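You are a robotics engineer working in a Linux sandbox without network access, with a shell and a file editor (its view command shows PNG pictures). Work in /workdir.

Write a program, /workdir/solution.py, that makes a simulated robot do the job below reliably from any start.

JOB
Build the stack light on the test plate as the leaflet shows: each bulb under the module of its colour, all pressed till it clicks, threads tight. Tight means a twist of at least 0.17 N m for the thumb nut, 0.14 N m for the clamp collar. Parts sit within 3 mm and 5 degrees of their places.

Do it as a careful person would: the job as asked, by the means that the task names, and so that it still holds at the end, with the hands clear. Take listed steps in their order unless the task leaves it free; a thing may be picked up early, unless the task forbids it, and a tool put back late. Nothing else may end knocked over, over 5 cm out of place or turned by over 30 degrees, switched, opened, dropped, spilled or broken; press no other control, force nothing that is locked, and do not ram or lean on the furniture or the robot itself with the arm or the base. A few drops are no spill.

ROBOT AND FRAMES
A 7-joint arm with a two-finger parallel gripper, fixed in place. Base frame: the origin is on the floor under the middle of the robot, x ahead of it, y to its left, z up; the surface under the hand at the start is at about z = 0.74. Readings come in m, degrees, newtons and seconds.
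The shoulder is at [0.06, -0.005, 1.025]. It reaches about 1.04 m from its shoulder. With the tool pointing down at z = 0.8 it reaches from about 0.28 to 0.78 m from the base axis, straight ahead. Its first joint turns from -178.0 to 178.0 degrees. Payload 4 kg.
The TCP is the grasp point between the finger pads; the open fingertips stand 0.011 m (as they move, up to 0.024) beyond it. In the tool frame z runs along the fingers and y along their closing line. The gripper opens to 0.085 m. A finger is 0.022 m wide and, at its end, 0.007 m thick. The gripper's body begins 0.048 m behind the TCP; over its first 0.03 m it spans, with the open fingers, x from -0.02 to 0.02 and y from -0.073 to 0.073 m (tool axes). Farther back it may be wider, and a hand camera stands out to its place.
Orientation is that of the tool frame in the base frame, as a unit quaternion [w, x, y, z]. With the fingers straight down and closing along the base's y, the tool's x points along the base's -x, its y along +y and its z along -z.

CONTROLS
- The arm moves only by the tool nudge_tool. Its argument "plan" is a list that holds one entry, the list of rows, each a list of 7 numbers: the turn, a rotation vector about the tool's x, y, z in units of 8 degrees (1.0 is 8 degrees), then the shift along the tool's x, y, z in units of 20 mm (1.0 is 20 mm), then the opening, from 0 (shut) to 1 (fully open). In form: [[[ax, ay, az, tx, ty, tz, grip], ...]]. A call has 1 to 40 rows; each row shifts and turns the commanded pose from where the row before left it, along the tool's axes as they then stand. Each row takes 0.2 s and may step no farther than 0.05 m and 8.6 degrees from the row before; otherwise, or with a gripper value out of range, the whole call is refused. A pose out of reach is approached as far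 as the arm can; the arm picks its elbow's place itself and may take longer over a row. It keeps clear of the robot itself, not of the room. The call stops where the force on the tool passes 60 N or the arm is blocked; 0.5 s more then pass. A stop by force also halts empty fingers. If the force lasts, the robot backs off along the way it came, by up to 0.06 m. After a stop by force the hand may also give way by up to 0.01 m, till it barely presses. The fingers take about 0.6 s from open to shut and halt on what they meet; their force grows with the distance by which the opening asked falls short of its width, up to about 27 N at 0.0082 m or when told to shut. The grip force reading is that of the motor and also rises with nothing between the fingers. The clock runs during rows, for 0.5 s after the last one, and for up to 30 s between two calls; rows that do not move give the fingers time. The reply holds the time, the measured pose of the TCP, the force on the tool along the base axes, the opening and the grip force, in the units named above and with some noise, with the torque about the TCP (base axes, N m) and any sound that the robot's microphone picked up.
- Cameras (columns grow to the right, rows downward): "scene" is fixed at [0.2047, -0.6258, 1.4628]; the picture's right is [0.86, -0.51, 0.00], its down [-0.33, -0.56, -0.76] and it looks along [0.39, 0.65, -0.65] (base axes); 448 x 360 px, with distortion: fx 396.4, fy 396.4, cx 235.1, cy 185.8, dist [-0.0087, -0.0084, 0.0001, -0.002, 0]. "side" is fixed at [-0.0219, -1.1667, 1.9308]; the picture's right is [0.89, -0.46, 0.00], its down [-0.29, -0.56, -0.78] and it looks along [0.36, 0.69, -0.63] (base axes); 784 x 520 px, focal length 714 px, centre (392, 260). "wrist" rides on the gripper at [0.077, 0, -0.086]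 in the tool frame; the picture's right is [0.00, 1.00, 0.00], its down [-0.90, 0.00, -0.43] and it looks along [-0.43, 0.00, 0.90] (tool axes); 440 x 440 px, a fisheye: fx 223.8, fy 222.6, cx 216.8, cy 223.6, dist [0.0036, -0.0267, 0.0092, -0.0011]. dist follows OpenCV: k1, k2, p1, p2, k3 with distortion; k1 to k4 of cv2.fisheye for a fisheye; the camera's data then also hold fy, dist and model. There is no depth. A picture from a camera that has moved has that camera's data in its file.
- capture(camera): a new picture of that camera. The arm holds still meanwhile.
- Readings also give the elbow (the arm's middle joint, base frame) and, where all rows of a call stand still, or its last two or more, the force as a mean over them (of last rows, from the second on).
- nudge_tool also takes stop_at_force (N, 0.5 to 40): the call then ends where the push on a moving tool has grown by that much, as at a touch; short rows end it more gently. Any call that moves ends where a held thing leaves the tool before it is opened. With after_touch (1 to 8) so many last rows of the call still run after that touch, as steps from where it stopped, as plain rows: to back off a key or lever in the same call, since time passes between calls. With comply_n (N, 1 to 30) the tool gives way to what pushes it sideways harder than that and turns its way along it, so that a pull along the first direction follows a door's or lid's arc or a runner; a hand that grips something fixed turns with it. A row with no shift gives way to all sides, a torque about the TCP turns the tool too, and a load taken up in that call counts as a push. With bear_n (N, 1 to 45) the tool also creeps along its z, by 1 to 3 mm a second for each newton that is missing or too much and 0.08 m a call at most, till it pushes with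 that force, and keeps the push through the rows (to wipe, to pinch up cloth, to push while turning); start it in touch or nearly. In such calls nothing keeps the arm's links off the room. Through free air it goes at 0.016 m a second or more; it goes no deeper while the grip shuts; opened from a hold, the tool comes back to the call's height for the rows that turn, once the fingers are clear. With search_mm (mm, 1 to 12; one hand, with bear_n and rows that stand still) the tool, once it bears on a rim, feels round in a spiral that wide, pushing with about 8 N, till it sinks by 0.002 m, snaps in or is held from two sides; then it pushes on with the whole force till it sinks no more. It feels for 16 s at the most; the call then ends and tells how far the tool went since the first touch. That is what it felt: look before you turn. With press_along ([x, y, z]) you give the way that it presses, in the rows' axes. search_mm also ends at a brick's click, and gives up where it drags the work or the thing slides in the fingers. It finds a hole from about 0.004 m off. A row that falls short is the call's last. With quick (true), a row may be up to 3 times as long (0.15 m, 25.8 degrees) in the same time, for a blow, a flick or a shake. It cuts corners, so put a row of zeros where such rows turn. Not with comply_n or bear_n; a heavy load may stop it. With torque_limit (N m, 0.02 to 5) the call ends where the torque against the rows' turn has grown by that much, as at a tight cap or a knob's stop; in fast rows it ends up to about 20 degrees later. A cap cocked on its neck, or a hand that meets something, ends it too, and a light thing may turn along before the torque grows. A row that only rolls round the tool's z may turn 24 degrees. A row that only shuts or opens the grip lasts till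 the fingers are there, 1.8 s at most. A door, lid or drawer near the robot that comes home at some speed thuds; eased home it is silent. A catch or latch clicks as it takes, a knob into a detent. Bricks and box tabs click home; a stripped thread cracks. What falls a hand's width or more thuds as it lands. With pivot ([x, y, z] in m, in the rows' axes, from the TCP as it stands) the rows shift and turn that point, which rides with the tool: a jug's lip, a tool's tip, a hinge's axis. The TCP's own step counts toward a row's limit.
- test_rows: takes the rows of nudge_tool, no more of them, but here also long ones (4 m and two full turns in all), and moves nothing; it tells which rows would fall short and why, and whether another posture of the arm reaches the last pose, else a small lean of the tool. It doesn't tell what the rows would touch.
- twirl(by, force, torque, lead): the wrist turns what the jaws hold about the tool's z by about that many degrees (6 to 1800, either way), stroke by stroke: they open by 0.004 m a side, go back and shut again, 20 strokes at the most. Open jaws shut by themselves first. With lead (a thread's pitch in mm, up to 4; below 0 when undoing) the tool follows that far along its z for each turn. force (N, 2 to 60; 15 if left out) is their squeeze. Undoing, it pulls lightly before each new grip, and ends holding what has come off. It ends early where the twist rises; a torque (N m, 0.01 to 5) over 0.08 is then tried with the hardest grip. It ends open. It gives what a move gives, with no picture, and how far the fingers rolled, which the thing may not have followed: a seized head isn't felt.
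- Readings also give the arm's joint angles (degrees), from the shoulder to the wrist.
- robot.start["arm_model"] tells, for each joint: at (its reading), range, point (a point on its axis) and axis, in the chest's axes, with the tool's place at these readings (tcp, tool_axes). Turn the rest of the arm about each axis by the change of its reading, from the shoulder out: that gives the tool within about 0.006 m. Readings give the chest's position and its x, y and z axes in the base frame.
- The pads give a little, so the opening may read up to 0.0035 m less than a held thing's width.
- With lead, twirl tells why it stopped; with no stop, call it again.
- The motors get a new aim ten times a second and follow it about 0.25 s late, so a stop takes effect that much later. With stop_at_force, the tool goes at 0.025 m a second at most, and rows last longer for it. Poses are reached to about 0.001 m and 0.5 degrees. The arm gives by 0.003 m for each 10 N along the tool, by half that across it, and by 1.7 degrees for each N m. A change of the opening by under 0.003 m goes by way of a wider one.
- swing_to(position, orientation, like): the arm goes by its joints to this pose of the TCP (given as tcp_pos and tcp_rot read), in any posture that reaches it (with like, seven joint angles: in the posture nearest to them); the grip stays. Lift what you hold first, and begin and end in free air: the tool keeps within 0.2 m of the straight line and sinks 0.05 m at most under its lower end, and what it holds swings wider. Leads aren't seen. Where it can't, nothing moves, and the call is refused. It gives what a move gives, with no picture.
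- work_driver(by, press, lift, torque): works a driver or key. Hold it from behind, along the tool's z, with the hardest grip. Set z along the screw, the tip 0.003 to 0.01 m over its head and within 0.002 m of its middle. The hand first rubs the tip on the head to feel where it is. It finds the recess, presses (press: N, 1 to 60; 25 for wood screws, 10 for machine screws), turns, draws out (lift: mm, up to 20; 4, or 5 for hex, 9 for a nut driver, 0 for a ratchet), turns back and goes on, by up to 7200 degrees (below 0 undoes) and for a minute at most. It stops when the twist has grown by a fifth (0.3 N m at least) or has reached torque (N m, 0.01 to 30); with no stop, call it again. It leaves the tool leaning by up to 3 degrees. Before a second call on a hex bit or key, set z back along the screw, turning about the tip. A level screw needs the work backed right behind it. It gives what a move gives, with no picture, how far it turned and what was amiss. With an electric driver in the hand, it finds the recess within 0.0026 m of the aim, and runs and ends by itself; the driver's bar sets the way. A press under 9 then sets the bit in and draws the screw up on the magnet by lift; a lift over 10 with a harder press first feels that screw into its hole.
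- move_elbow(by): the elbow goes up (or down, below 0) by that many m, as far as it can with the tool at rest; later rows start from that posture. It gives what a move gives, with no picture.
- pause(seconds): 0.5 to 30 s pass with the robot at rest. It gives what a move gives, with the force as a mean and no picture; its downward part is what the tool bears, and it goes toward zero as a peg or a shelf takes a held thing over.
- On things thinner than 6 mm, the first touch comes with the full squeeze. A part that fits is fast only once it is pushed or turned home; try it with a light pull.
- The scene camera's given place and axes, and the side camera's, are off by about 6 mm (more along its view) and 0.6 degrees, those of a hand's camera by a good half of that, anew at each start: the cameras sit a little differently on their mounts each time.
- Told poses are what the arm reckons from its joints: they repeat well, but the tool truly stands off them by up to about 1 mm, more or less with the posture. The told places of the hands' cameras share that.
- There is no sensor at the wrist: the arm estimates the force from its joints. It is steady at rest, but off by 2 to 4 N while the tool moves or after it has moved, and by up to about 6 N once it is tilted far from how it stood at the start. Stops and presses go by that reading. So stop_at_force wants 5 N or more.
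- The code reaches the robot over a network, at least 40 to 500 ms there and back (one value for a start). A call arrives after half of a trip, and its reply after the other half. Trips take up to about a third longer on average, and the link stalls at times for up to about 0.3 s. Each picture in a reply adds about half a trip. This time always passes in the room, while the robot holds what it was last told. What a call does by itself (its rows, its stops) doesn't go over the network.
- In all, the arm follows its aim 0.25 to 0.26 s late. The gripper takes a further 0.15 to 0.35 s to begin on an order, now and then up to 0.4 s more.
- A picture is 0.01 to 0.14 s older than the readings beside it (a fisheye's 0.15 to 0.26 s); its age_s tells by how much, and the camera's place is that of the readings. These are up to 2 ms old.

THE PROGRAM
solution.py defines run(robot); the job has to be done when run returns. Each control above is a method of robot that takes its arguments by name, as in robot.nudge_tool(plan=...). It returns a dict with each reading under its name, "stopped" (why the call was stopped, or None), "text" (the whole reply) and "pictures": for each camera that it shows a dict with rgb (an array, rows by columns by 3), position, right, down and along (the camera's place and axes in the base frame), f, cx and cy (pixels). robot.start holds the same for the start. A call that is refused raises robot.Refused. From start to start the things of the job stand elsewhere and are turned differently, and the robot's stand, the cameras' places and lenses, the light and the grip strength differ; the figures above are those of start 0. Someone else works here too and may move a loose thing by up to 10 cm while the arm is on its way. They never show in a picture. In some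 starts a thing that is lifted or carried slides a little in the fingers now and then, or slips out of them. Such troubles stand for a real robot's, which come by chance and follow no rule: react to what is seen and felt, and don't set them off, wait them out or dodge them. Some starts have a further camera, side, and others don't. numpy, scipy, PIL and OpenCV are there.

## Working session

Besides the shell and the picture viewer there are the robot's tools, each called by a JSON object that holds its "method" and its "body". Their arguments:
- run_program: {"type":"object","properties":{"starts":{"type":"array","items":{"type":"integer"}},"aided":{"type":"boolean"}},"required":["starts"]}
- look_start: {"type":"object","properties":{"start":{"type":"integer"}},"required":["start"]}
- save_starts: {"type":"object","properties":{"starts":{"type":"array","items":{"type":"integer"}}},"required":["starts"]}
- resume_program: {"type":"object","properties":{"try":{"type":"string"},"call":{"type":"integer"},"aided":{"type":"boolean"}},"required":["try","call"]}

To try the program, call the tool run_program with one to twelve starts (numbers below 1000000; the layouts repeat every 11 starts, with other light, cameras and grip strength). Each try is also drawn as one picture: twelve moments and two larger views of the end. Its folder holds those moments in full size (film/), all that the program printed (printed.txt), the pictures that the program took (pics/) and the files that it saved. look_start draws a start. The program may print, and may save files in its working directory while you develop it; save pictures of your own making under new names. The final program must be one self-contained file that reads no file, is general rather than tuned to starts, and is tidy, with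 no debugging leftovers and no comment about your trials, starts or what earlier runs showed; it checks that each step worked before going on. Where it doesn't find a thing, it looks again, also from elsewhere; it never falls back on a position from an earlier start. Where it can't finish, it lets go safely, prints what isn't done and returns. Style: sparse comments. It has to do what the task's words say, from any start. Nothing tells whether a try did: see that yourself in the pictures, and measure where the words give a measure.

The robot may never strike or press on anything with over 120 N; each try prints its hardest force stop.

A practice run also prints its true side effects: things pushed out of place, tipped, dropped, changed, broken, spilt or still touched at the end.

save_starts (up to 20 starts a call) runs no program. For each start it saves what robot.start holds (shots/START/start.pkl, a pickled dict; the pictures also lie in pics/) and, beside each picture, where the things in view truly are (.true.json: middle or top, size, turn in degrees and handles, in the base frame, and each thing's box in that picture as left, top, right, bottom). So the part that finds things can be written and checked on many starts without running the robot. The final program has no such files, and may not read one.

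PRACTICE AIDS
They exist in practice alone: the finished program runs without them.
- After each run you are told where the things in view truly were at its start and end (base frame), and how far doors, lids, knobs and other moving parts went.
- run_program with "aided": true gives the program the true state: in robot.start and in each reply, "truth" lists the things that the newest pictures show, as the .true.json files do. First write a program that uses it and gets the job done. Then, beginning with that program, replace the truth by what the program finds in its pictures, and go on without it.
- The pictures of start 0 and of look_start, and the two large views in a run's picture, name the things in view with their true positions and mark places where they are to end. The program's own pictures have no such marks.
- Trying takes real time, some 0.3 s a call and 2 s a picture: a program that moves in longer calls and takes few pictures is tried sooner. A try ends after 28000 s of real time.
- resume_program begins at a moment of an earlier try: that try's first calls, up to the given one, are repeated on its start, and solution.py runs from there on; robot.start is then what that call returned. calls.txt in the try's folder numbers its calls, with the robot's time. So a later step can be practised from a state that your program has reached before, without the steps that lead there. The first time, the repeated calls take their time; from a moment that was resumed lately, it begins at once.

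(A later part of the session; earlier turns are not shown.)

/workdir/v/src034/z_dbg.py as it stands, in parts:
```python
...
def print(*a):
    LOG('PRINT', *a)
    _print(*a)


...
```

View /workdir/v/a.png

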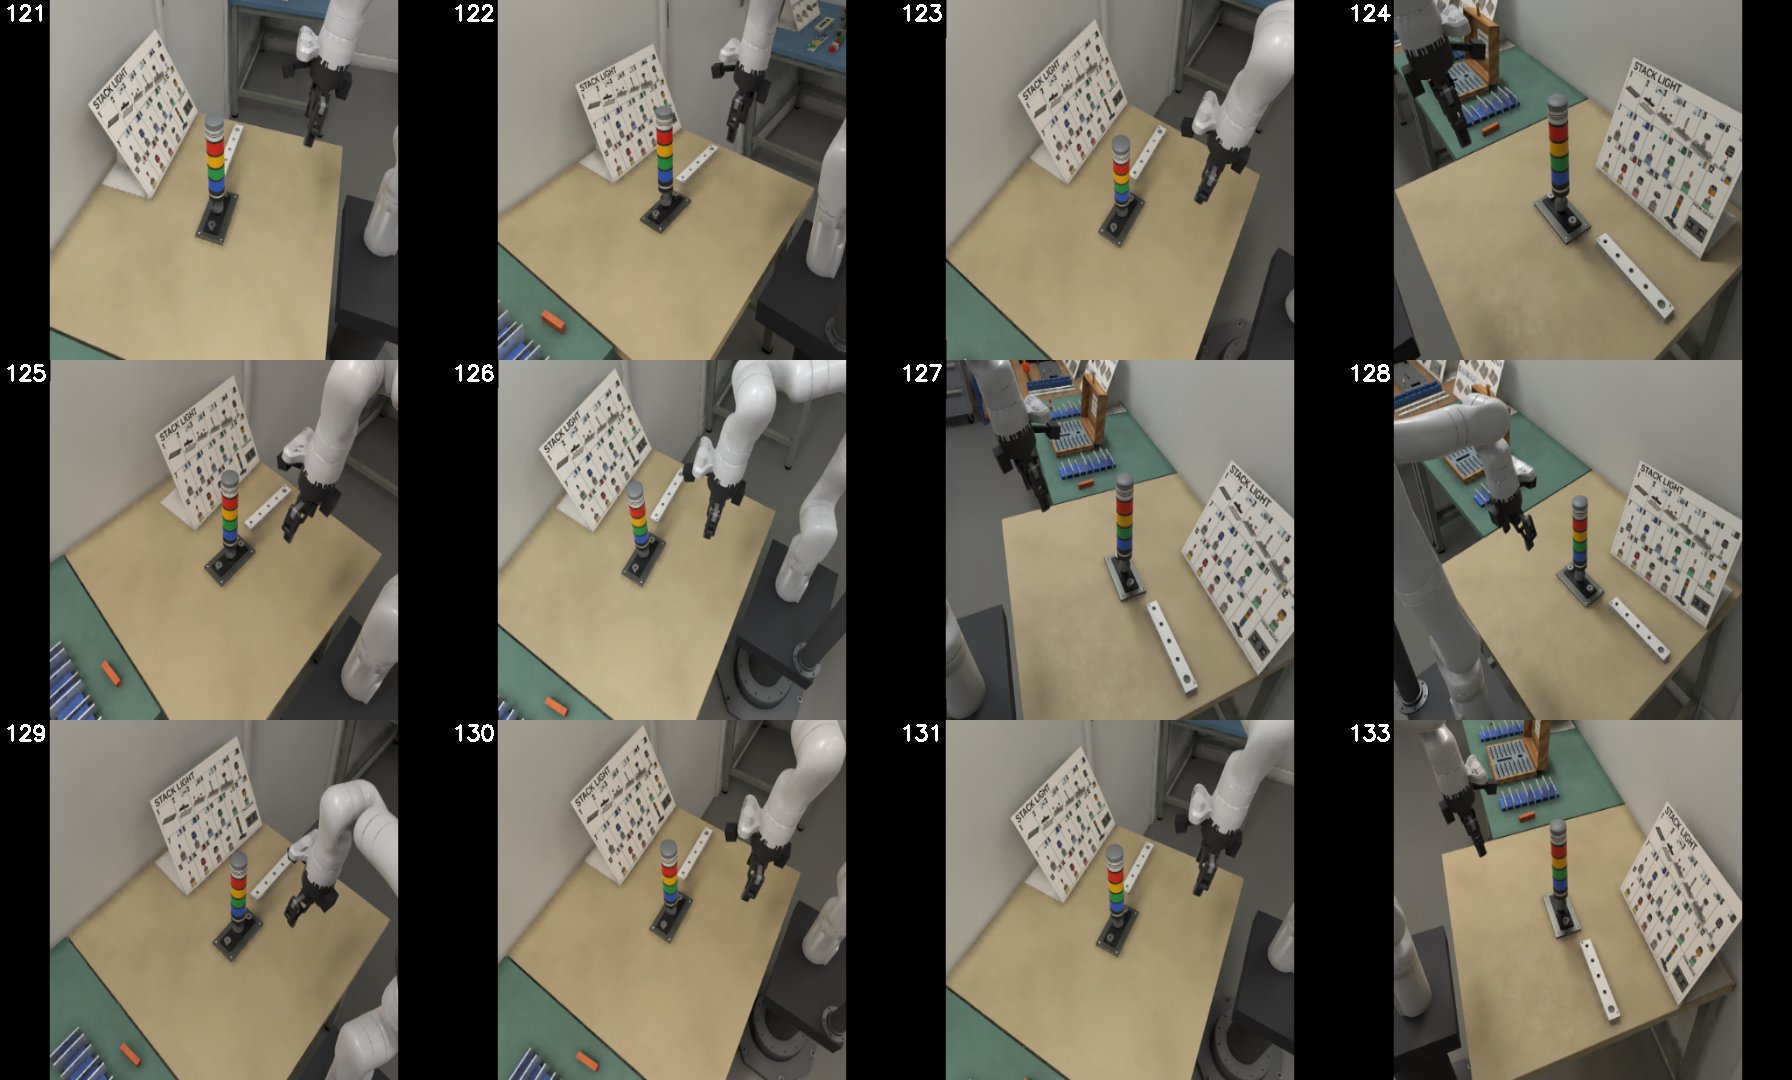

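```bash
cd /workdir; cat > solution.py <<'EOF'
import numpy as np
def run(robot):
    xy=np.array(robot.start['tcp_pos'][:2]); g=0.033/0.085
    def nut():
        t=robot.capture(camera='wrist')['truth']
        x=min((x for x in t if 'nut' in x['name']),key=lambda x:np.linalg.norm(np.array(x['centre'][:2])-xy))
        return x['yaw']
    R=lambda deg,grip,n=1:[[0,0,deg/8,0,0,0,grip]]*n
    go=lambda rows,**k: robot.nudge_tool(plan=[rows],**k)
    y0=nut(); print('start',y0,robot.start['tcp_pos'],robot.start['grip_width'])
    print('F',go(R(0,0,2))['gripper_force'])
    for k in range(120):
        r=go(R(-2,0,1)); y=nut() if k%2 else None
        if y is not None and y-y0>=12: break
        if k%20==19: go(R(0,g)+R(20,g,2)+R(0,0)); print('slipped, nut',y)
    print('undone to',y,'after',k)
    def roll(deg,n=2): return go(R(deg/n,0,n))['moment'][2]
    for level in range(7):
        up,down=[],[]
        for k in range(8):
            down.append(roll(-6))
            if k==7: a=nut()
            up.append(roll(6))
        print('undone by',a-y0,nut()-y0,'level %.3f +- %.3f'%((np.mean(up)-np.mean(down))/2,np.std(np.array(up)-down)/2/7**.5))
        roll(-4)
EOF
```

```text
(no output)
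```

{"method": "resume_program", "body": {"try": "034_start125", "call": 118, "aided": true}}

```text
start 125: the program ran to its end; ended at 1024 s after 249 calls; force stops 0; side effects: tower nut is still touched; picture: runs/035_start125/film.png
truly, at the start (base frame, m): tower foot middle [0.377, 0.05, 0.756], turned -96.0 degrees; thumb nut middle [0.601, 0.202, 0.747], turned 60.0 degrees; thumb nut middle [0.465, -0.079, 0.747], turned -1.0 degrees; tower pole middle [0.598, -0.33, 0.781], turned -90.0 degrees; clamp collar middle [0.454, -0.243, 0.747], turned 112.0 degrees; terminal housing middle [0.837, 0.315, 0.761], turned -147.0 degrees; led bulb middle [0.446, -0.337, 0.755], turned -173.0 degrees; light module middle [0.543, 0.295, 0.761], turned 59.0 degrees; led bulb middle [0.377, -0.13, 0.755], turned 12.0 degrees; light module middle [0.342, 0.235, 0.761], turned 174.0 degrees; led bulb middle [0.544, -0.262, 0.755], turned -45.0 degrees; light module middle [0.459, 0.17, 0.761], turned -126.0 degrees; led bulb middle [0.617, -0.377, 0.755], turned 107.0 degrees; light module middle [0.67, 0.212, 0.761], turned 44.0 degrees; buzzer middle [0.679, 0.042, 0.756], turned 176.0 degrees; top cap middle [0.748, 0.303, 0.749], turned -86.0 degrees
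truly, at the end (base frame, m): tower foot middle [0.558, 0.02, 0.764], turned -90.0 degrees; thumb nut middle [0.558, -0.034, 0.761], turned 9.0 degrees; thumb nut middle [0.558, 0.074, 0.761], turned 45.0 degrees; tower pole middle [0.598, -0.33, 0.781], turned -90.0 degrees; clamp collar middle [0.454, -0.243, 0.747], turned 112.0 degrees; terminal housing middle [0.837, 0.315, 0.761], turned -147.0 degrees; led bulb middle [0.446, -0.337, 0.755], turned -173.0 degrees; light module middle [0.543, 0.295, 0.761], turned 59.0 degrees; led bulb middle [0.377, -0.13, 0.755], turned 12.0 degrees; light module middle [0.342, 0.235, 0.761], turned 174.0 degrees; led bulb middle [0.544, -0.262, 0.755], turned -45.0 degrees; light module middle [0.459, 0.17, 0.761], turned -126.0 degrees; led bulb middle [0.617, -0.377, 0.755], turned 107.0 degrees; light module middle [0.67, 0.212, 0.761], turned 44.0 degrees; buzzer middle [0.679, 0.042, 0.756], turned 176.0 degrees; top cap middle [0.748, 0.303, 0.749], turned -86.0 degrees
start -2.0 [0.558, 0.0747, 0.7825] 0.0328
F 21.7
slipped, nut 1.0
slipped, nut 3.0
slipped, nut 7.0
undone to 13.0 after 73
undone by 25.0 20.0 level 0.088 +- 0.014
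undone by 29.0 23.0 level 0.049 +- 0.013
undone by 33.0 27.0 level 0.037 +- 0.011
undone by 37.0 31.0 level 0.031 +- 0.008
undone by 41.0 36.0 level 0.036 +- 0.010
undone by 45.0 40.0 level 0.009 +- 0.008
undone by 49.0 43.0 level 0.024 +- 0.019
```

{"method": "resume_program", "body": {"try": "034_start129", "call": 101, "aided": true}}

```text
start 129: the program ran to its end; ended at 795 s after 265 calls; force stops 0; side effects: tower nut is still touched; picture: runs/036_start129/film.png
truly, at the start (base frame, m): tower foot middle [0.667, 0.07, 0.756], turned 19.0 degrees; thumb nut middle [0.373, -0.377, 0.747], turned -58.0 degrees; thumb nut middle [0.628, -0.228, 0.747], turned 0.0 degrees; tower pole middle [0.598, -0.48, 0.781], turned -90.0 degrees; clamp collar middle [0.681, -0.377, 0.747], turned -29.0 degrees; terminal housing middle [0.431, -0.21, 0.761], turned 124.0 degrees; led bulb middle [0.64, -0.175, 0.755], turned 109.0 degrees; light module middle [0.504, 0.162, 0.761], turned -33.0 degrees; led bulb middle [0.721, -0.199, 0.755], turned 2.0 degrees; light module middle [0.72, -0.131, 0.761], turned 98.0 degrees; led bulb middle [0.666, -0.098, 0.755], turned 102.0 degrees; light module middle [0.682, -0.033, 0.761], turned -84.0 degrees; led bulb middle [0.744, -0.298, 0.755], turned -33.0 degrees; light module middle [0.602, 0.191, 0.761], turned 144.0 degrees; buzzer middle [0.483, 0.045, 0.756], turned -125.0 degrees; top cap middle [0.791, 0.118, 0.749], turned 91.0 degrees
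truly, at the end (base frame, m): tower foot middle [0.559, -0.129, 0.764], turned -90.0 degrees; thumb nut middle [0.373, -0.377, 0.747], turned -58.0 degrees; thumb nut middle [0.558, -0.184, 0.761], turned 59.0 degrees; tower pole middle [0.598, -0.48, 0.781], turned -90.0 degrees; clamp collar middle [0.681, -0.377, 0.747], turned -29.0 degrees; terminal housing middle [0.431, -0.21, 0.761], turned 124.0 degrees; led bulb middle [0.64, -0.175, 0.755], turned 109.0 degrees; light module middle [0.504, 0.162, 0.761], turned -33.0 degrees; led bulb middle [0.721, -0.199, 0.755], turned 2.0 degrees; light module middle [0.72, -0.131, 0.761], turned 98.0 degrees; led bulb middle [0.666, -0.098, 0.755], turned 102.0 degrees; light module middle [0.682, -0.033, 0.761], turned -85.0 degrees; led bulb middle [0.744, -0.298, 0.755], turned -33.0 degrees; light module middle [0.602, 0.191, 0.761], turned 144.0 degrees; buzzer middle [0.483, 0.045, 0.756], turned -125.0 degrees; top cap middle [0.791, 0.118, 0.749], turned 91.0 degrees
start 29.0 [0.5591, -0.1845, 0.7823] 0.032
F 21.8
slipped, nut 32.0
slipped, nut 34.0
slipped, nut 37.0
slipped, nut 40.0
undone to 41.0 after 83
undone by 10.0 10.0 level 0.099 +- 0.021
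undone by 10.0 10.0 level 0.150 +- 0.021
undone by 15.0 13.0 level 0.178 +- 0.026
undone by 20.0 16.0 level 0.116 +- 0.018
undone by 25.0 19.0 level 0.100 +- 0.029
undone by 28.0 23.0 level 0.064 +- 0.011
undone by 32.0 27.0 level 0.090 +- 0.028
```

```bash
cd /workdir; cp solution.py dev/x_twist3.py; cp v/sol_034.py solution.py; cmp solution.py runs/034_start121/solution.py && echo restored
```

```text
restored
```

```bash
cd /workdir; cmp solution.py runs/034_start121/solution.py && echo "same as tested"; grep -n '#' solution.py; grep -c -E 'LOG|MARK|DEBUG|truth|pickle|open\(' solution.py
```

```text
same as tested
20:# ---------------------------------------------------------------- geometry
92:# ---------------------------------------------------------------- shapes
94:# How well each kind of surface agrees with each label that a pixel can get.
316:# The width to grip; the heights on the part of the fingertips and of the middle of its side; its seat's height
317:# on the part that carries it; and how far above that seat it meets that part, and where the fit gets close.
381:# ---------------------------------------------------------------- pictures
639:# ---------------------------------------------------------------- the bench
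1042:# ---------------------------------------------------------------- the arm
1179:# ---------------------------------------------------------------- planning
1406:# ---------------------------------------------------------------- the job
1424:    # -- moving and looking
1474:    # -- finding things
1552:    # -- picking up and setting down
1646:    # -- assembling
0
```

{"method": "run_program", "body": {"starts": [2310,2311,2312,2313,2314,2315,2316,2317,2318,2319,2320,2323]}}

```text
start 2310: the program ran to its end; ended at 1077 s after 326 calls; force stops 0; side effects: none; picture: runs/037_start2310/film.png
truly, at the start (base frame, m): tower foot middle [0.705, -0.152, 0.756], turned -178.0 degrees; thumb nut middle [0.408, -0.264, 0.747], turned 65.0 degrees; thumb nut middle [0.676, -0.063, 0.747], turned 4.0 degrees; tower pole middle [0.598, -0.28, 0.781], turned -90.0 degrees; clamp collar middle [0.361, -0.119, 0.747], turned -130.0 degrees; terminal housing middle [0.41, 0.116, 0.761], turned -143.0 degrees; led bulb middle [0.486, 0.068, 0.755], turned 5.0 degrees; light module middle [0.521, 0.225, 0.761], turned -83.0 degrees; led bulb middle [0.719, -0.305, 0.755], turned 50.0 degrees; light module middle [0.688, 0.379, 0.761], turned 61.0 degrees; led bulb middle [0.507, -0.063, 0.755], turned -126.0 degrees; light module middle [0.726, 0.288, 0.761], turned 160.0 degrees; led bulb middle [0.433, -0.195, 0.755], turned 63.0 degrees; light module middle [0.504, 0.358, 0.761], turned -150.0 degrees; buzzer middle [0.655, 0.09, 0.756], turned 78.0 degrees; top cap middle [0.76, 0.206, 0.749], turned 167.0 degrees
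truly, at the end (base frame, m): tower foot middle [0.558, 0.071, 0.764], turned -90.0 degrees; thumb nut middle [0.558, 0.124, 0.761], turned 79.0 degrees; thumb nut middle [0.558, 0.016, 0.761], turned -9.0 degrees; tower pole middle [0.558, 0.071, 0.791], turned -60.0 degrees; clamp collar middle [0.558, 0.071, 0.778], turned -100.0 degrees; terminal housing middle [0.558, 0.071, 0.835], turned -159.0 degrees; led bulb middle [0.558, 0.071, 0.862], turned -25.0 degrees; light module middle [0.558, 0.071, 0.871], turned -98.0 degrees; led bulb middle [0.558, 0.071, 0.898], turned 81.0 degrees; light module middle [0.558, 0.071, 0.907], turned 32.0 degrees; led bulb middle [0.558, 0.071, 0.934], turned -112.0 degrees; light module middle [0.558, 0.071, 0.943], turned 145.0 degrees; led bulb middle [0.558, 0.071, 0.971], turned 92.0 degrees; light module middle [0.558, 0.071, 0.98], turned 179.0 degrees; buzzer middle [0.558, 0.071, 1.011], turned 78.0 degrees; top cap middle [0.558, 0.071, 1.03], turned 152.0 degrees
the stack light is built

start 2311: the program ran to its end; ended at 1543 s after 438 calls; force stops 0; side effects: none; picture: runs/037_start2311/film.png
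truly, at the start (base frame, m): tower foot middle [0.684, -0.121, 0.756], turned 98.0 degrees; thumb nut middle [0.55, -0.019, 0.747], turned 63.0 degrees; thumb nut middle [0.44, 0.07, 0.747], turned -96.0 degrees; tower pole middle [0.598, -0.23, 0.781], turned -90.0 degrees; clamp collar middle [0.525, -0.206, 0.747], turned -8.0 degrees; terminal housing middle [0.525, 0.38, 0.761], turned 84.0 degrees; led bulb middle [0.668, -0.011, 0.747], turned 90.0 degrees; light module middle [0.423, 0.407, 0.761], turned -61.0 degrees; led bulb middle [0.371, -0.138, 0.755], turned -142.0 degrees; light module middle [0.684, 0.235, 0.761], turned -118.0 degrees; led bulb middle [0.671, 0.009, 0.755], turned -144.0 degrees; light module middle [0.442, -0.023, 0.761], turned 138.0 degrees; led bulb middle [0.75, 0.07, 0.755], turned 56.0 degrees; light module middle [0.454, 0.221, 0.761], turned 100.0 degrees; buzzer middle [0.766, 0.321, 0.756], turned 24.0 degrees; top cap middle [0.666, 0.142, 0.749], turned -178.0 degrees
truly, at the end (base frame, m): tower foot middle [0.559, 0.119, 0.764], turned 90.0 degrees; thumb nut middle [0.558, 0.174, 0.761], turned 52.0 degrees; thumb nut middle [0.558, 0.066, 0.761], turned -124.0 degrees; tower pole middle [0.559, 0.119, 0.791], turned -60.0 degrees; clamp collar middle [0.559, 0.119, 0.778], turned 37.0 degrees; terminal housing middle [0.559, 0.119, 0.835], turned 54.0 degrees; led bulb middle [0.559, 0.119, 0.862], turned -112.0 degrees; light module middle [0.559, 0.119, 0.871], turned 1.0 degrees; led bulb middle [0.559, 0.119, 0.898], turned -97.0 degrees; light module middle [0.559, 0.119, 0.907], turned -118.0 degrees; led bulb middle [0.559, 0.119, 0.934], turned -129.0 degrees; light module middle [0.559, 0.119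, 0.943], turned 148.0 degrees; led bulb middle [0.559, 0.119, 0.971], turned 41.0 degrees; light module middle [0.559, 0.119, 0.98], turned 86.0 degrees; buzzer middle [0.559, 0.119, 1.011], turned 2.0 degrees; top cap middle [0.559, 0.119, 1.03], turned -178.0 degrees
the blue module slipped out of the fingers; trying again
the stack light is built

start 2312: the program ran to its end; ended at 1063 s after 348 calls; force stops 0; side effects: none; picture: runs/037_start2312/film.png
truly, at the start (base frame, m): tower foot middle [0.772, 0.048, 0.756], turned -99.0 degrees; thumb nut middle [0.521, 0.001, 0.747], turned -80.0 degrees; thumb nut middle [0.767, -0.077, 0.747], turned 138.0 degrees; tower pole middle [0.698, -0.28, 0.781], turned -90.0 degrees; clamp collar middle [0.74, -0.186, 0.747], turned 91.0 degrees; terminal housing middle [0.722, 0.283, 0.761], turned 55.0 degrees; led bulb middle [0.536, -0.118, 0.755], turned -124.0 degrees; light module middle [0.71, 0.191, 0.761], turned -3.0 degrees; led bulb middle [0.61, -0.167, 0.755], turned 131.0 degrees; light module middle [0.708, 0.398, 0.761], turned 86.0 degrees; led bulb middle [0.605, -0.038, 0.755], turned 79.0 degrees; light module middle [0.802, 0.257, 0.761], turned -90.0 degrees; led bulb middle [0.856, -0.141, 0.755], turned -11.0 degrees; light module middle [0.543, 0.312, 0.761], turned 41.0 degrees; buzzer middle [0.624, 0.261, 0.756], turned -89.0 degrees; top cap middle [0.496, 0.097, 0.749], turned 5.0 degrees
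truly, at the end (base frame, m): tower foot middle [0.659, 0.071, 0.764], turned -90.0 degrees; thumb nut middle [0.658, 0.016, 0.761], turned -106.0 degrees; thumb nut middle [0.658, 0.124, 0.761], turned 130.0 degrees; tower pole middle [0.659, 0.071, 0.791], turned -60.0 degrees; clamp collar middle [0.659, 0.071, 0.778], turned 91.0 degrees; terminal housing middle [0.659, 0.071, 0.835], turned 40.0 degrees; led bulb middle [0.659, 0.071, 0.862], turned -109.0 degrees; light module middle [0.659, 0.071, 0.871], turned -18.0 degrees; led bulb middle [0.659, 0.071, 0.898], turned 161.0 degrees; light module middle [0.659, 0.071, 0.907], turned 55.0 degrees; led bulb middle [0.659, 0.071, 0.934], turned 65.0 degrees; light module middle [0.659, 0.071, 0.943], turned -104.0 degrees; led bulb middle [0.659, 0.071, 0.971], turned 4.0 degrees; light module middle [0.659, 0.071, 0.98], turned 11.0 degrees; buzzer middle [0.659, 0.071, 1.011], turned -104.0 degrees; top cap middle [0.659, 0.071, 1.03], turned 5.0 degrees
the stack light is built

start 2313: the program ran to its end; ended at 1298 s after 376 calls; force stops 0; side effects: none; picture: runs/037_start2313/film.png
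truly, at the start (base frame, m): tower foot middle [0.718, -0.112, 0.756], turned -99.0 degrees; thumb nut middle [0.576, -0.208, 0.747], turned -77.0 degrees; thumb nut middle [0.758, -0.294, 0.747], turned -91.0 degrees; tower pole middle [0.648, -0.43, 0.781], turned -90.0 degrees; clamp collar middle [0.548, -0.383, 0.747], turned -13.0 degrees; terminal housing middle [0.478, -0.05, 0.761], turned -141.0 degrees; led bulb middle [0.595, -0.395, 0.755], turned 8.0 degrees; light module middle [0.608, 0.251, 0.761], turned 170.0 degrees; led bulb middle [0.583, -0.258, 0.755], turned 33.0 degrees; light module middle [0.811, 0.137, 0.761], turned -18.0 degrees; led bulb middle [0.525, -0.133, 0.755], turned -63.0 degrees; light module middle [0.483, 0.212, 0.761], turned -50.0 degrees; led bulb middle [0.699, -0.223, 0.755], turned -33.0 degrees; light module middle [0.705, 0.064, 0.761], turned 178.0 degrees; buzzer middle [0.719, 0.152, 0.756], turned -110.0 degrees; top cap middle [0.551, 0.095, 0.749], turned -93.0 degrees
truly, at the end (base frame, m): tower foot middle [0.609, -0.079, 0.764], turned -90.0 degrees; thumb nut middle [0.608, -0.134, 0.761], turned -79.0 degrees; thumb nut middle [0.608, -0.026, 0.761], turned -108.0 degrees; tower pole middle [0.609, -0.079, 0.791], turned -60.0 degrees; clamp collar middle [0.609, -0.079, 0.778], turned 17.0 degrees; terminal housing middle [0.609, -0.079, 0.835], turned -133.0 degrees; led bulb middle [0.609, -0.079, 0.862], turned 39.0 degrees; light module middle [0.609, -0.079, 0.871], turned 140.0 degrees; led bulb middle [0.609, -0.079, 0.898], turned 47.0 degrees; light module middle [0.609, -0.079, 0.907], turned -33.0 degrees; led bulb middle [0.609, -0.079, 0.934], turned -33.0 degrees; light module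 middle [0.609, -0.079, 0.943], turned -80.0 degrees; led bulb middle [0.609, -0.079, 0.971], turned -18.0 degrees; light module middle [0.609, -0.079, 0.98], turned 163.0 degrees; buzzer middle [0.609, -0.079, 1.011], turned -125.0 degrees; top cap middle [0.609, -0.079, 1.03], turned -108.0 degrees
the housing has been moved; trying again
the stack light is built

start 2314: the program ran to its end; ended at 1365 s after 349 calls; force stops 0; side effects: none; picture: runs/037_start2314/film.png
truly, at the start (base frame, m): tower foot middle [0.377, 0.05, 0.756], turned -96.0 degrees; thumb nut middle [0.601, 0.202, 0.747], turned 60.0 degrees; thumb nut middle [0.465, -0.079, 0.747], turned -1.0 degrees; tower pole middle [0.598, -0.33, 0.781], turned -90.0 degrees; clamp collar middle [0.454, -0.243, 0.747], turned 112.0 degrees; terminal housing middle [0.837, 0.315, 0.761], turned -147.0 degrees; led bulb middle [0.446, -0.337, 0.755], turned -173.0 degrees; light module middle [0.543, 0.295, 0.761], turned 59.0 degrees; led bulb middle [0.377, -0.13, 0.755], turned 12.0 degrees; light module middle [0.342, 0.235, 0.761], turned 174.0 degrees; led bulb middle [0.544, -0.262, 0.755], turned -45.0 degrees; light module middle [0.459, 0.17, 0.761], turned -126.0 degrees; led bulb middle [0.617, -0.377, 0.755], turned 107.0 degrees; light module middle [0.67, 0.212, 0.761], turned 44.0 degrees; buzzer middle [0.679, 0.042, 0.756], turned 176.0 degrees; top cap middle [0.748, 0.303, 0.749], turned -86.0 degrees
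truly, at the end (base frame, m): tower foot middle [0.559, 0.021, 0.764], turned -90.0 degrees; thumb nut middle [0.558, 0.074, 0.761], turned 24.0 degrees; thumb nut middle [0.558, -0.034, 0.761], turned -21.0 degrees; tower pole middle [0.559, 0.021, 0.791], turned -60.0 degrees; clamp collar middle [0.559, 0.021, 0.778], turned 138.0 degrees; terminal housing middle [0.559, 0.021, 0.835], turned -147.0 degrees; led bulb middle [0.559, 0.021, 0.862], turned -128.0 degrees; light module middle [0.559, 0.021, 0.871], turned 29.0 degrees; led bulb middle [0.559, 0.021, 0.898], turned 42.0 degrees; light module middle [0.559, 0.021, 0.907], turned 144.0 degrees; led bulb middle [0.559, 0.021, 0.934], turned -15.0 degrees; light module middle [0.559, 0.021, 0.943], turned -141.0 degrees; led bulb middle [0.559, 0.021, 0.971], turned 167.0 degrees; light module middle [0.559, 0.021, 0.98], turned 29.0 degrees; buzzer middle [0.559, 0.021, 1.011], turned 161.0 degrees; top cap middle [0.559, 0.021, 1.03], turned -101.0 degrees
the stack light is built

start 2315: the program ran to its end; ended at 1053 s after 321 calls; force stops 0; side effects: none; picture: runs/037_start2315/film.png
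truly, at the start (base frame, m): tower foot middle [0.697, -0.054, 0.756], turned 134.0 degrees; thumb nut middle [0.428, 0.261, 0.747], turned 71.0 degrees; thumb nut middle [0.408, 0.086, 0.747], turned -50.0 degrees; tower pole middle [0.598, -0.18, 0.781], turned -90.0 degrees; clamp collar middle [0.522, -0.204, 0.747], turned 171.0 degrees; terminal housing middle [0.515, 0.362, 0.761], turned 44.0 degrees; led bulb middle [0.713, 0.134, 0.755], turned 146.0 degrees; light module middle [0.537, 0.52, 0.761], turned -80.0 degrees; led bulb middle [0.659, 0.367, 0.755], turned 47.0 degrees; light module middle [0.323, 0.27, 0.761], turned -165.0 degrees; led bulb middle [0.346, 0.001, 0.755], turned -26.0 degrees; light module middle [0.425, 0.403, 0.761], turned -47.0 degrees; led bulb middle [0.433, -0.109, 0.755], turned 116.0 degrees; light module middle [0.318, 0.424, 0.761], turned 67.0 degrees; buzzer middle [0.657, 0.216, 0.756], turned 40.0 degrees; top cap middle [0.723, 0.348, 0.749], turned -109.0 degrees
truly, at the end (base frame, m): tower foot middle [0.558, 0.171, 0.764], turned 90.0 degrees; thumb nut middle [0.558, 0.224, 0.761], turned 32.0 degrees; thumb nut middle [0.558, 0.116, 0.761], turned -84.0 degrees; tower pole middle [0.558, 0.171, 0.791], turned -45.0 degrees; clamp collar middle [0.558, 0.171, 0.778], turned -143.0 degrees; terminal housing middle [0.558, 0.171, 0.835], turned 28.0 degrees; led bulb middle [0.558, 0.171, 0.862], turned 146.0 degrees; light module middle [0.558, 0.171, 0.871], turned -111.0 degrees; led bulb middle [0.558, 0.171, 0.898], turned 31.0 degrees; light module middle [0.558, 0.171, 0.907], turned 165.0 degrees; led bulb middle [0.558, 0.171, 0.934], turned -12.0 degrees; light module middle [0.558, 0.171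, 0.943], turned -78.0 degrees; led bulb middle [0.558, 0.171, 0.971], turned 146.0 degrees; light module middle [0.558, 0.171, 0.98], turned 22.0 degrees; buzzer middle [0.558, 0.171, 1.011], turned 40.0 degrees; top cap middle [0.558, 0.171, 1.03], turned -124.0 degrees
the stack light is built

start 2316: the program ran to its end; ended at 1496 s after 472 calls; force stops 0; side effects: none; picture: runs/037_start2316/film.png
truly, at the start (base frame, m): tower foot middle [0.799, 0.261, 0.756], turned 31.0 degrees; thumb nut middle [0.731, 0.15, 0.747], turned -25.0 degrees; thumb nut middle [0.516, -0.105, 0.747], turned -73.0 degrees; tower pole middle [0.598, -0.18, 0.781], turned -90.0 degrees; clamp collar middle [0.561, 0.001, 0.747], turned 35.0 degrees; terminal housing middle [0.48, 0.039, 0.761], turned 107.0 degrees; led bulb middle [0.667, 0.044, 0.755], turned -163.0 degrees; light module middle [0.409, 0.404, 0.761], turned -57.0 degrees; led bulb middle [0.628, -0.107, 0.755], turned -32.0 degrees; light module middle [0.732, 0.369, 0.761], turned 130.0 degrees; led bulb middle [0.68, -0.023, 0.755], turned 118.0 degrees; light module middle [0.568, 0.316, 0.761], turned 99.0 degrees; led bulb middle [0.444, 0.274, 0.755], turned -22.0 degrees; light module middle [0.569, 0.465, 0.761], turned 114.0 degrees; buzzer middle [0.413, 0.188, 0.756], turned -113.0 degrees; top cap middle [0.629, 0.186, 0.749], turned 32.0 degrees
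truly, at the end (base frame, m): tower foot middle [0.558, 0.17, 0.764], turned -90.0 degrees; thumb nut middle [0.558, 0.116, 0.761], turned -54.0 degrees; thumb nut middle [0.558, 0.224, 0.761], turned 99.0 degrees; tower pole middle [0.558, 0.17, 0.791], turned -60.0 degrees; clamp collar middle [0.558, 0.17, 0.778], turned 50.0 degrees; terminal housing middle [0.558, 0.17, 0.835], turned 122.0 degrees; led bulb middle [0.558, 0.17, 0.862], turned -148.0 degrees; light module middle [0.558, 0.17, 0.871], turned -86.0 degrees; led bulb middle [0.558, 0.17, 0.898], turned -2.0 degrees; light module middle [0.558, 0.17, 0.907], turned 117.0 degrees; led bulb middle [0.558, 0.17, 0.934], turned 133.0 degrees; light module middle [0.558, 0.17, 0.943], turned 84.0 degrees; led bulb middle [0.558, 0.17, 0.971], turned -37.0 degrees; light module middle [0.558, 0.17, 0.98], turned 84.0 degrees; buzzer middle [0.558, 0.17, 1.011], turned -128.0 degrees; top cap middle [0.558, 0.17, 1.03], turned -37.0 degrees
the foot does not go onto its seat; trying again
the nut slipped out of the fingers; trying again
the cap slid in the fingers; trying again
the stack light is built

start 2317: the program ran to its end; ended at 1024 s after 323 calls; force stops 0; side effects: none; picture: runs/037_start2317/film.png
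truly, at the start (base frame, m): tower foot middle [0.737, 0.274, 0.756], turned 102.0 degrees; thumb nut middle [0.376, 0.084, 0.747], turned -12.0 degrees; thumb nut middle [0.686, 0.049, 0.747], turned 167.0 degrees; tower pole middle [0.598, -0.23, 0.781], turned -90.0 degrees; clamp collar middle [0.45, -0.064, 0.747], turned 12.0 degrees; terminal housing middle [0.479, 0.16, 0.761], turned 2.0 degrees; led bulb middle [0.535, -0.119, 0.755], turned -142.0 degrees; light module middle [0.553, 0.272, 0.761], turned -33.0 degrees; led bulb middle [0.507, -0.029, 0.755], turned 53.0 degrees; light module middle [0.427, 0.271, 0.761], turned 47.0 degrees; led bulb middle [0.473, -0.115, 0.755], turned 175.0 degrees; light module middle [0.598, 0.46, 0.761], turned 176.0 degrees; led bulb middle [0.42, 0.017, 0.755], turned 178.0 degrees; light module middle [0.395, 0.358, 0.761], turned 40.0 degrees; buzzer middle [0.673, 0.118, 0.756], turned -68.0 degrees; top cap middle [0.753, 0.412, 0.749], turned -118.0 degrees
truly, at the end (base frame, m): tower foot middle [0.558, 0.119, 0.764], turned 89.0 degrees; thumb nut middle [0.558, 0.174, 0.761], turned -42.0 degrees; thumb nut middle [0.558, 0.066, 0.761], turned 147.0 degrees; tower pole middle [0.558, 0.119, 0.791], turned -61.0 degrees; clamp collar middle [0.558, 0.119, 0.778], turned 42.0 degrees; terminal housing middle [0.558, 0.119, 0.835], turned 2.0 degrees; led bulb middle [0.558, 0.119, 0.862], turned -112.0 degrees; light module middle [0.558, 0.119, 0.871], turned -48.0 degrees; led bulb middle [0.558, 0.119, 0.898], turned 67.0 degrees; light module middle [0.558, 0.119, 0.907], turned 17.0 degrees; led bulb middle [0.558, 0.119, 0.934], turned -155.0 degrees; light module middle [0.558, 0.119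, 0.943], turned 145.0 degrees; led bulb middle [0.558, 0.119, 0.971], turned -168.0 degrees; light module middle [0.558, 0.119, 0.98], turned 9.0 degrees; buzzer middle [0.558, 0.119, 1.011], turned -68.0 degrees; top cap middle [0.558, 0.119, 1.03], turned -134.0 degrees
the stack light is built

start 2318: the program ran to its end; ended at 1130 s after 353 calls; force stops 0; side effects: none; picture: runs/037_start2318/film.png
truly, at the start (base frame, m): tower foot middle [0.667, 0.07, 0.756], turned 19.0 degrees; thumb nut middle [0.373, -0.377, 0.747], turned -58.0 degrees; thumb nut middle [0.628, -0.228, 0.747], turned 0.0 degrees; tower pole middle [0.598, -0.48, 0.781], turned -90.0 degrees; clamp collar middle [0.681, -0.377, 0.747], turned -29.0 degrees; terminal housing middle [0.431, -0.21, 0.761], turned 124.0 degrees; led bulb middle [0.64, -0.175, 0.755], turned 109.0 degrees; light module middle [0.504, 0.162, 0.761], turned -33.0 degrees; led bulb middle [0.721, -0.199, 0.755], turned 2.0 degrees; light module middle [0.72, -0.131, 0.761], turned 98.0 degrees; led bulb middle [0.666, -0.098, 0.755], turned 102.0 degrees; light module middle [0.682, -0.033, 0.761], turned -84.0 degrees; led bulb middle [0.744, -0.298, 0.755], turned -33.0 degrees; light module middle [0.602, 0.191, 0.761], turned 144.0 degrees; buzzer middle [0.483, 0.045, 0.756], turned -125.0 degrees; top cap middle [0.791, 0.118, 0.749], turned 91.0 degrees
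truly, at the end (base frame, m): tower foot middle [0.559, -0.13, 0.764], turned -90.0 degrees; thumb nut middle [0.558, -0.076, 0.761], turned -45.0 degrees; thumb nut middle [0.558, -0.184, 0.761], turned 22.0 degrees; tower pole middle [0.559, -0.13, 0.791], turned -60.0 degrees; clamp collar middle [0.559, -0.13, 0.778], turned -8.0 degrees; terminal housing middle [0.559, -0.13, 0.835], turned 139.0 degrees; led bulb middle [0.559, -0.13, 0.862], turned 109.0 degrees; light module middle [0.559, -0.13, 0.871], turned -63.0 degrees; led bulb middle [0.559, -0.13, 0.898], turned 0.0 degrees; light module middle [0.559, -0.13, 0.907], turned 97.0 degrees; led bulb middle [0.559, -0.13, 0.934], turned 101.0 degrees; light module middle [0.559, -0.13, 0.943], turned -99.0 degrees; led bulb middle [0.559, -0.13, 0.971], turned -18.0 degrees; light module middle [0.559, -0.13, 0.98], turned 113.0 degrees; buzzer middle [0.559, -0.13, 1.011], turned -141.0 degrees; top cap middle [0.559, -0.13, 1.03], turned 61.0 degrees
the stack light is built

start 2319: the program ran to its end; ended at 1074 s after 341 calls; force stops 0; side effects: none; picture: runs/037_start2319/film.png
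truly, at the start (base frame, m): tower foot middle [0.667, 0.137, 0.756], turned -98.0 degrees; thumb nut middle [0.676, 0.036, 0.747], turned 81.0 degrees; thumb nut middle [0.507, -0.005, 0.747], turned 40.0 degrees; tower pole middle [0.598, -0.18, 0.781], turned -90.0 degrees; clamp collar middle [0.677, -0.104, 0.747], turned -162.0 degrees; terminal housing middle [0.488, 0.521, 0.761], turned 126.0 degrees; led bulb middle [0.735, 0.162, 0.755], turned 56.0 degrees; light module middle [0.656, 0.458, 0.761], turned -68.0 degrees; led bulb middle [0.748, -0.044, 0.755], turned 62.0 degrees; light module middle [0.638, 0.36, 0.761], turned -163.0 degrees; led bulb middle [0.756, 0.003, 0.755], turned 153.0 degrees; light module middle [0.427, 0.382, 0.761], turned 163.0 degrees; led bulb middle [0.697, 0.269, 0.755], turned -117.0 degrees; light module middle [0.374, 0.223, 0.761], turned 29.0 degrees; buzzer middle [0.445, 0.125, 0.756], turned -178.0 degrees; top cap middle [0.783, 0.351, 0.749], turned 103.0 degrees
truly, at the end (base frame, m): tower foot middle [0.559, 0.17, 0.764], turned -90.0 degrees; thumb nut middle [0.558, 0.116, 0.761], turned 88.0 degrees; thumb nut middle [0.558, 0.224, 0.761], turned 47.0 degrees; tower pole middle [0.559, 0.17, 0.791], turned -45.0 degrees; clamp collar middle [0.559, 0.17, 0.778], turned -132.0 degrees; terminal housing middle [0.559, 0.17, 0.835], turned 96.0 degrees; led bulb middle [0.559, 0.17, 0.862], turned 55.0 degrees; light module middle [0.559, 0.17, 0.871], turned -83.0 degrees; led bulb middle [0.559, 0.17, 0.898], turned 122.0 degrees; light module middle [0.559, 0.17, 0.907], turned -178.0 degrees; led bulb middle [0.559, 0.17, 0.934], turned -148.0 degrees; light module middle [0.559, 0.17, 0.943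], turned 133.0 degrees; led bulb middle [0.559, 0.17, 0.971], turned -117.0 degrees; light module middle [0.559, 0.17, 0.98], turned 14.0 degrees; buzzer middle [0.559, 0.17, 1.011], turned -148.0 degrees; top cap middle [0.559, 0.17, 1.03], turned 103.0 degrees
the nut has been moved; trying again
the stack light is built

start 2320: the program ran to its end; ended at 984 s after 317 calls; force stops 0; side effects: none; picture: runs/037_start2320/film.png
truly, at the start (base frame, m): tower foot middle [0.751, 0.035, 0.756], turned 32.0 degrees; thumb nut middle [0.501, 0.179, 0.747], turned 84.0 degrees; thumb nut middle [0.575, -0.036, 0.747], turned -142.0 degrees; tower pole middle [0.648, -0.18, 0.781], turned -90.0 degrees; clamp collar middle [0.435, -0.041, 0.747], turned 170.0 degrees; terminal housing middle [0.735, 0.243, 0.761], turned -76.0 degrees; led bulb middle [0.766, 0.149, 0.755], turned 91.0 degrees; light module middle [0.485, 0.292, 0.761], turned -37.0 degrees; led bulb middle [0.68, 0.184, 0.755], turned -27.0 degrees; light module middle [0.631, 0.485, 0.761], turned 163.0 degrees; led bulb middle [0.48, -0.174, 0.755], turned -123.0 degrees; light module middle [0.631, 0.329, 0.761], turned 66.0 degrees; led bulb middle [0.623, 0.078, 0.755], turned 92.0 degrees; light module middle [0.532, 0.485, 0.761], turned 75.0 degrees; buzzer middle [0.838, 0.26, 0.756], turned 0.0 degrees; top cap middle [0.718, 0.425, 0.749], turned -41.0 degrees
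truly, at the end (base frame, m): tower foot middle [0.609, 0.171, 0.764], turned 90.0 degrees; thumb nut middle [0.608, 0.116, 0.761], turned 40.0 degrees; thumb nut middle [0.608, 0.224, 0.761], turned -142.0 degrees; tower pole middle [0.609, 0.171, 0.791], turned -63.0 degrees; clamp collar middle [0.609, 0.171, 0.778], turned -157.0 degrees; terminal housing middle [0.609, 0.171, 0.835], turned -76.0 degrees; led bulb middle [0.609, 0.171, 0.862], turned 92.0 degrees; light module middle [0.609, 0.171, 0.871], turned -52.0 degrees; led bulb middle [0.609, 0.171, 0.898], turned -26.0 degrees; light module middle [0.609, 0.171, 0.907], turned 133.0 degrees; led bulb middle [0.609, 0.171, 0.934], turned -78.0 degrees; light module middle [0.609, 0.171, 0.943], turned 52.0 degrees; led bulb middle [0.609, 0.171, 0.971], turned -177.0 degrees; light module middle [0.609, 0.171, 0.98], turned 45.0 degrees; buzzer middle [0.609, 0.171, 1.011], turned 15.0 degrees; top cap middle [0.609, 0.171, 1.03], turned -56.0 degrees
the stack light is built

start 2323: the program ran to its end; ended at 1065 s after 361 calls; force stops 0; side effects: none; picture: runs/037_start2323/film.png
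truly, at the start (base frame, m): tower foot middle [0.772, 0.048, 0.756], turned -99.0 degrees; thumb nut middle [0.521, 0.001, 0.747], turned -80.0 degrees; thumb nut middle [0.767, -0.077, 0.747], turned 138.0 degrees; tower pole middle [0.698, -0.28, 0.781], turned -90.0 degrees; clamp collar middle [0.74, -0.186, 0.747], turned 91.0 degrees; terminal housing middle [0.722, 0.283, 0.761], turned 55.0 degrees; led bulb middle [0.536, -0.118, 0.755], turned -124.0 degrees; light module middle [0.71, 0.191, 0.761], turned -3.0 degrees; led bulb middle [0.61, -0.167, 0.755], turned 131.0 degrees; light module middle [0.708, 0.398, 0.761], turned 86.0 degrees; led bulb middle [0.605, -0.038, 0.755], turned 79.0 degrees; light module middle [0.802, 0.257, 0.761], turned -90.0 degrees; led bulb middle [0.856, -0.141, 0.755], turned -11.0 degrees; light module middle [0.543, 0.312, 0.761], turned 41.0 degrees; buzzer middle [0.624, 0.261, 0.756], turned -89.0 degrees; top cap middle [0.496, 0.097, 0.749], turned 5.0 degrees
truly, at the end (base frame, m): tower foot middle [0.659, 0.07, 0.764], turned -90.0 degrees; thumb nut middle [0.658, 0.016, 0.761], turned -109.0 degrees; thumb nut middle [0.658, 0.124, 0.761], turned 126.0 degrees; tower pole middle [0.659, 0.07, 0.791], turned -60.0 degrees; clamp collar middle [0.659, 0.07, 0.778], turned 96.0 degrees; terminal housing middle [0.659, 0.07, 0.835], turned 40.0 degrees; led bulb middle [0.659, 0.07, 0.862], turned -109.0 degrees; light module middle [0.659, 0.07, 0.871], turned -17.0 degrees; led bulb middle [0.659, 0.07, 0.898], turned 160.0 degrees; light module middle [0.659, 0.07, 0.907], turned 55.0 degrees; led bulb middle [0.659, 0.07, 0.934], turned 64.0 degrees; light module middle [0.659, 0.07, 0.943],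 turned -104.0 degrees; led bulb middle [0.659, 0.07, 0.971], turned 4.0 degrees; light module middle [0.659, 0.07, 0.98], turned 10.0 degrees; buzzer middle [0.659, 0.07, 1.011], turned -105.0 degrees; top cap middle [0.659, 0.07, 1.03], turned 2.0 degrees
the stack light is built
```

```bash
cd /workdir && cmp solution.py v/sol_034.py && echo same; wc -l solution.py; ls runs | tail -30; ls runs/037_start2310 runs/037_start2310/film
```

```text
same
1856 solution.py
030_start107
031_start110
032_start110
033_start110
034_start121
034_start122
034_start123
034_start124
034_start125
034_start126
034_start127
034_start128
034_start129
034_start130
034_start131
034_start133
035_start125
036_start129
037_start2310
037_start2311
037_start2312
037_start2313
037_start2314
037_start2315
037_start2316
037_start2317
037_start2318
037_start2319
037_start2320
037_start2323
runs/037_start2310:
calls.txt
film
film.png
pics
printed.txt
solution.py

runs/037_start2310/film:
00_0s.png
01_22s.png
02_47s.png
03_82s.png
04_108s.png
05_247s.png
06_335s.png
07_440s.png
08_604s.png
09_774s.png
10_957s.png
11_1077s.png
```

```bash
cd /workdir && for d in runs/034_* runs/037_*; do echo "== $d"; cat $d/printed.txt | head -30; done
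```

```text
== runs/034_start121
the cap slid in the fingers; trying again
the stack light is built
== runs/034_start122
the amber module slid in the fingers; trying again
the amber module slid in the fingers; trying again
the stack light is built
== runs/034_start123
the stack light is built
== runs/034_start124
the amber module slipped out of the fingers; trying again
the amber module slipped out of the fingers; trying again
the stack light is built
== runs/034_start125
the housing slipped out of the fingers; trying again
the housing slipped out of the fingers; trying again
the blue module has been moved; trying again
the red bulb slid in the fingers; trying again
the stack light is built
== runs/034_start126
the stack light is built
== runs/034_start127
the cap slid in the fingers; trying again
the stack light is built
== runs/034_start128
the collar has been moved; trying again
the blue module slid in the fingers; trying again
the red module slipped out of the fingers; trying again
the stack light is built
== runs/034_start129
the foot slipped out of the fingers; trying again
the stack light is built
== runs/034_start130
the pole slipped out of the fingers; trying again
the stack light is built
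== runs/034_start131
the nut has been moved; trying again
the stack light is built
== runs/034_start133
the stack light is built
== runs/037_start2310
the stack light is built
== runs/037_start2311
the blue module slipped out of the fingers; trying again
the stack light is built
== runs/037_start2312
the stack light is built
== runs/037_start2313
the housing has been moved; trying again
the stack light is built
== runs/037_start2314
the stack light is built
== runs/037_start2315
the stack light is built
== runs/037_start2316
the foot does not go onto its seat; trying again
the nut slipped out of the fingers; trying again
the cap slid in the fingers; trying again
the stack light is built
== runs/037_start2317
the stack light is built
== runs/037_start2318
the stack light is built
== runs/037_start2319
the nut has been moved; trying again
the stack light is built
== runs/037_start2320
the stack light is built
== runs/037_start2323
the stack light is built
```

```bash
cd /workdir && python3 -c "
from PIL import Image
import glob
for d in sorted(glob.glob('runs/037_*')):
    im=Image.open(d+'/film.png'); l=sorted(glob.glob(d+'/film/*'))
    print(d, im.size, Image.open(l[-1]).size, l[-1])
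"
```

```text
runs/037_start2310 (1280, 1000) (640, 400) runs/037_start2310/film/11_1077s.png
runs/037_start2311 (1280, 1000) (640, 400) runs/037_start2311/film/11_1543s.png
runs/037_start2312 (1280, 1000) (640, 400) runs/037_start2312/film/11_1063s.png
runs/037_start2313 (1280, 1000) (640, 400) runs/037_start2313/film/11_1298s.png
runs/037_start2314 (1280, 1000) (640, 400) runs/037_start2314/film/11_1365s.png
runs/037_start2315 (1280, 1000) (640, 400) runs/037_start2315/film/11_1053s.png
runs/037_start2316 (1280, 1000) (640, 400) runs/037_start2316/film/11_1496s.png
runs/037_start2317 (1280, 1000) (640, 400) runs/037_start2317/film/11_1024s.png
runs/037_start2318 (1280, 1000) (640, 400) runs/037_start2318/film/11_1130s.png
runs/037_start2319 (1280, 1000) (640, 400) runs/037_start2319/film/11_1074s.png
runs/037_start2320 (1280, 1000) (640, 400) runs/037_start2320/film/11_984s.png
runs/037_start2323 (1280, 1000) (640, 400) runs/037_start2323/film/11_1065s.png
```

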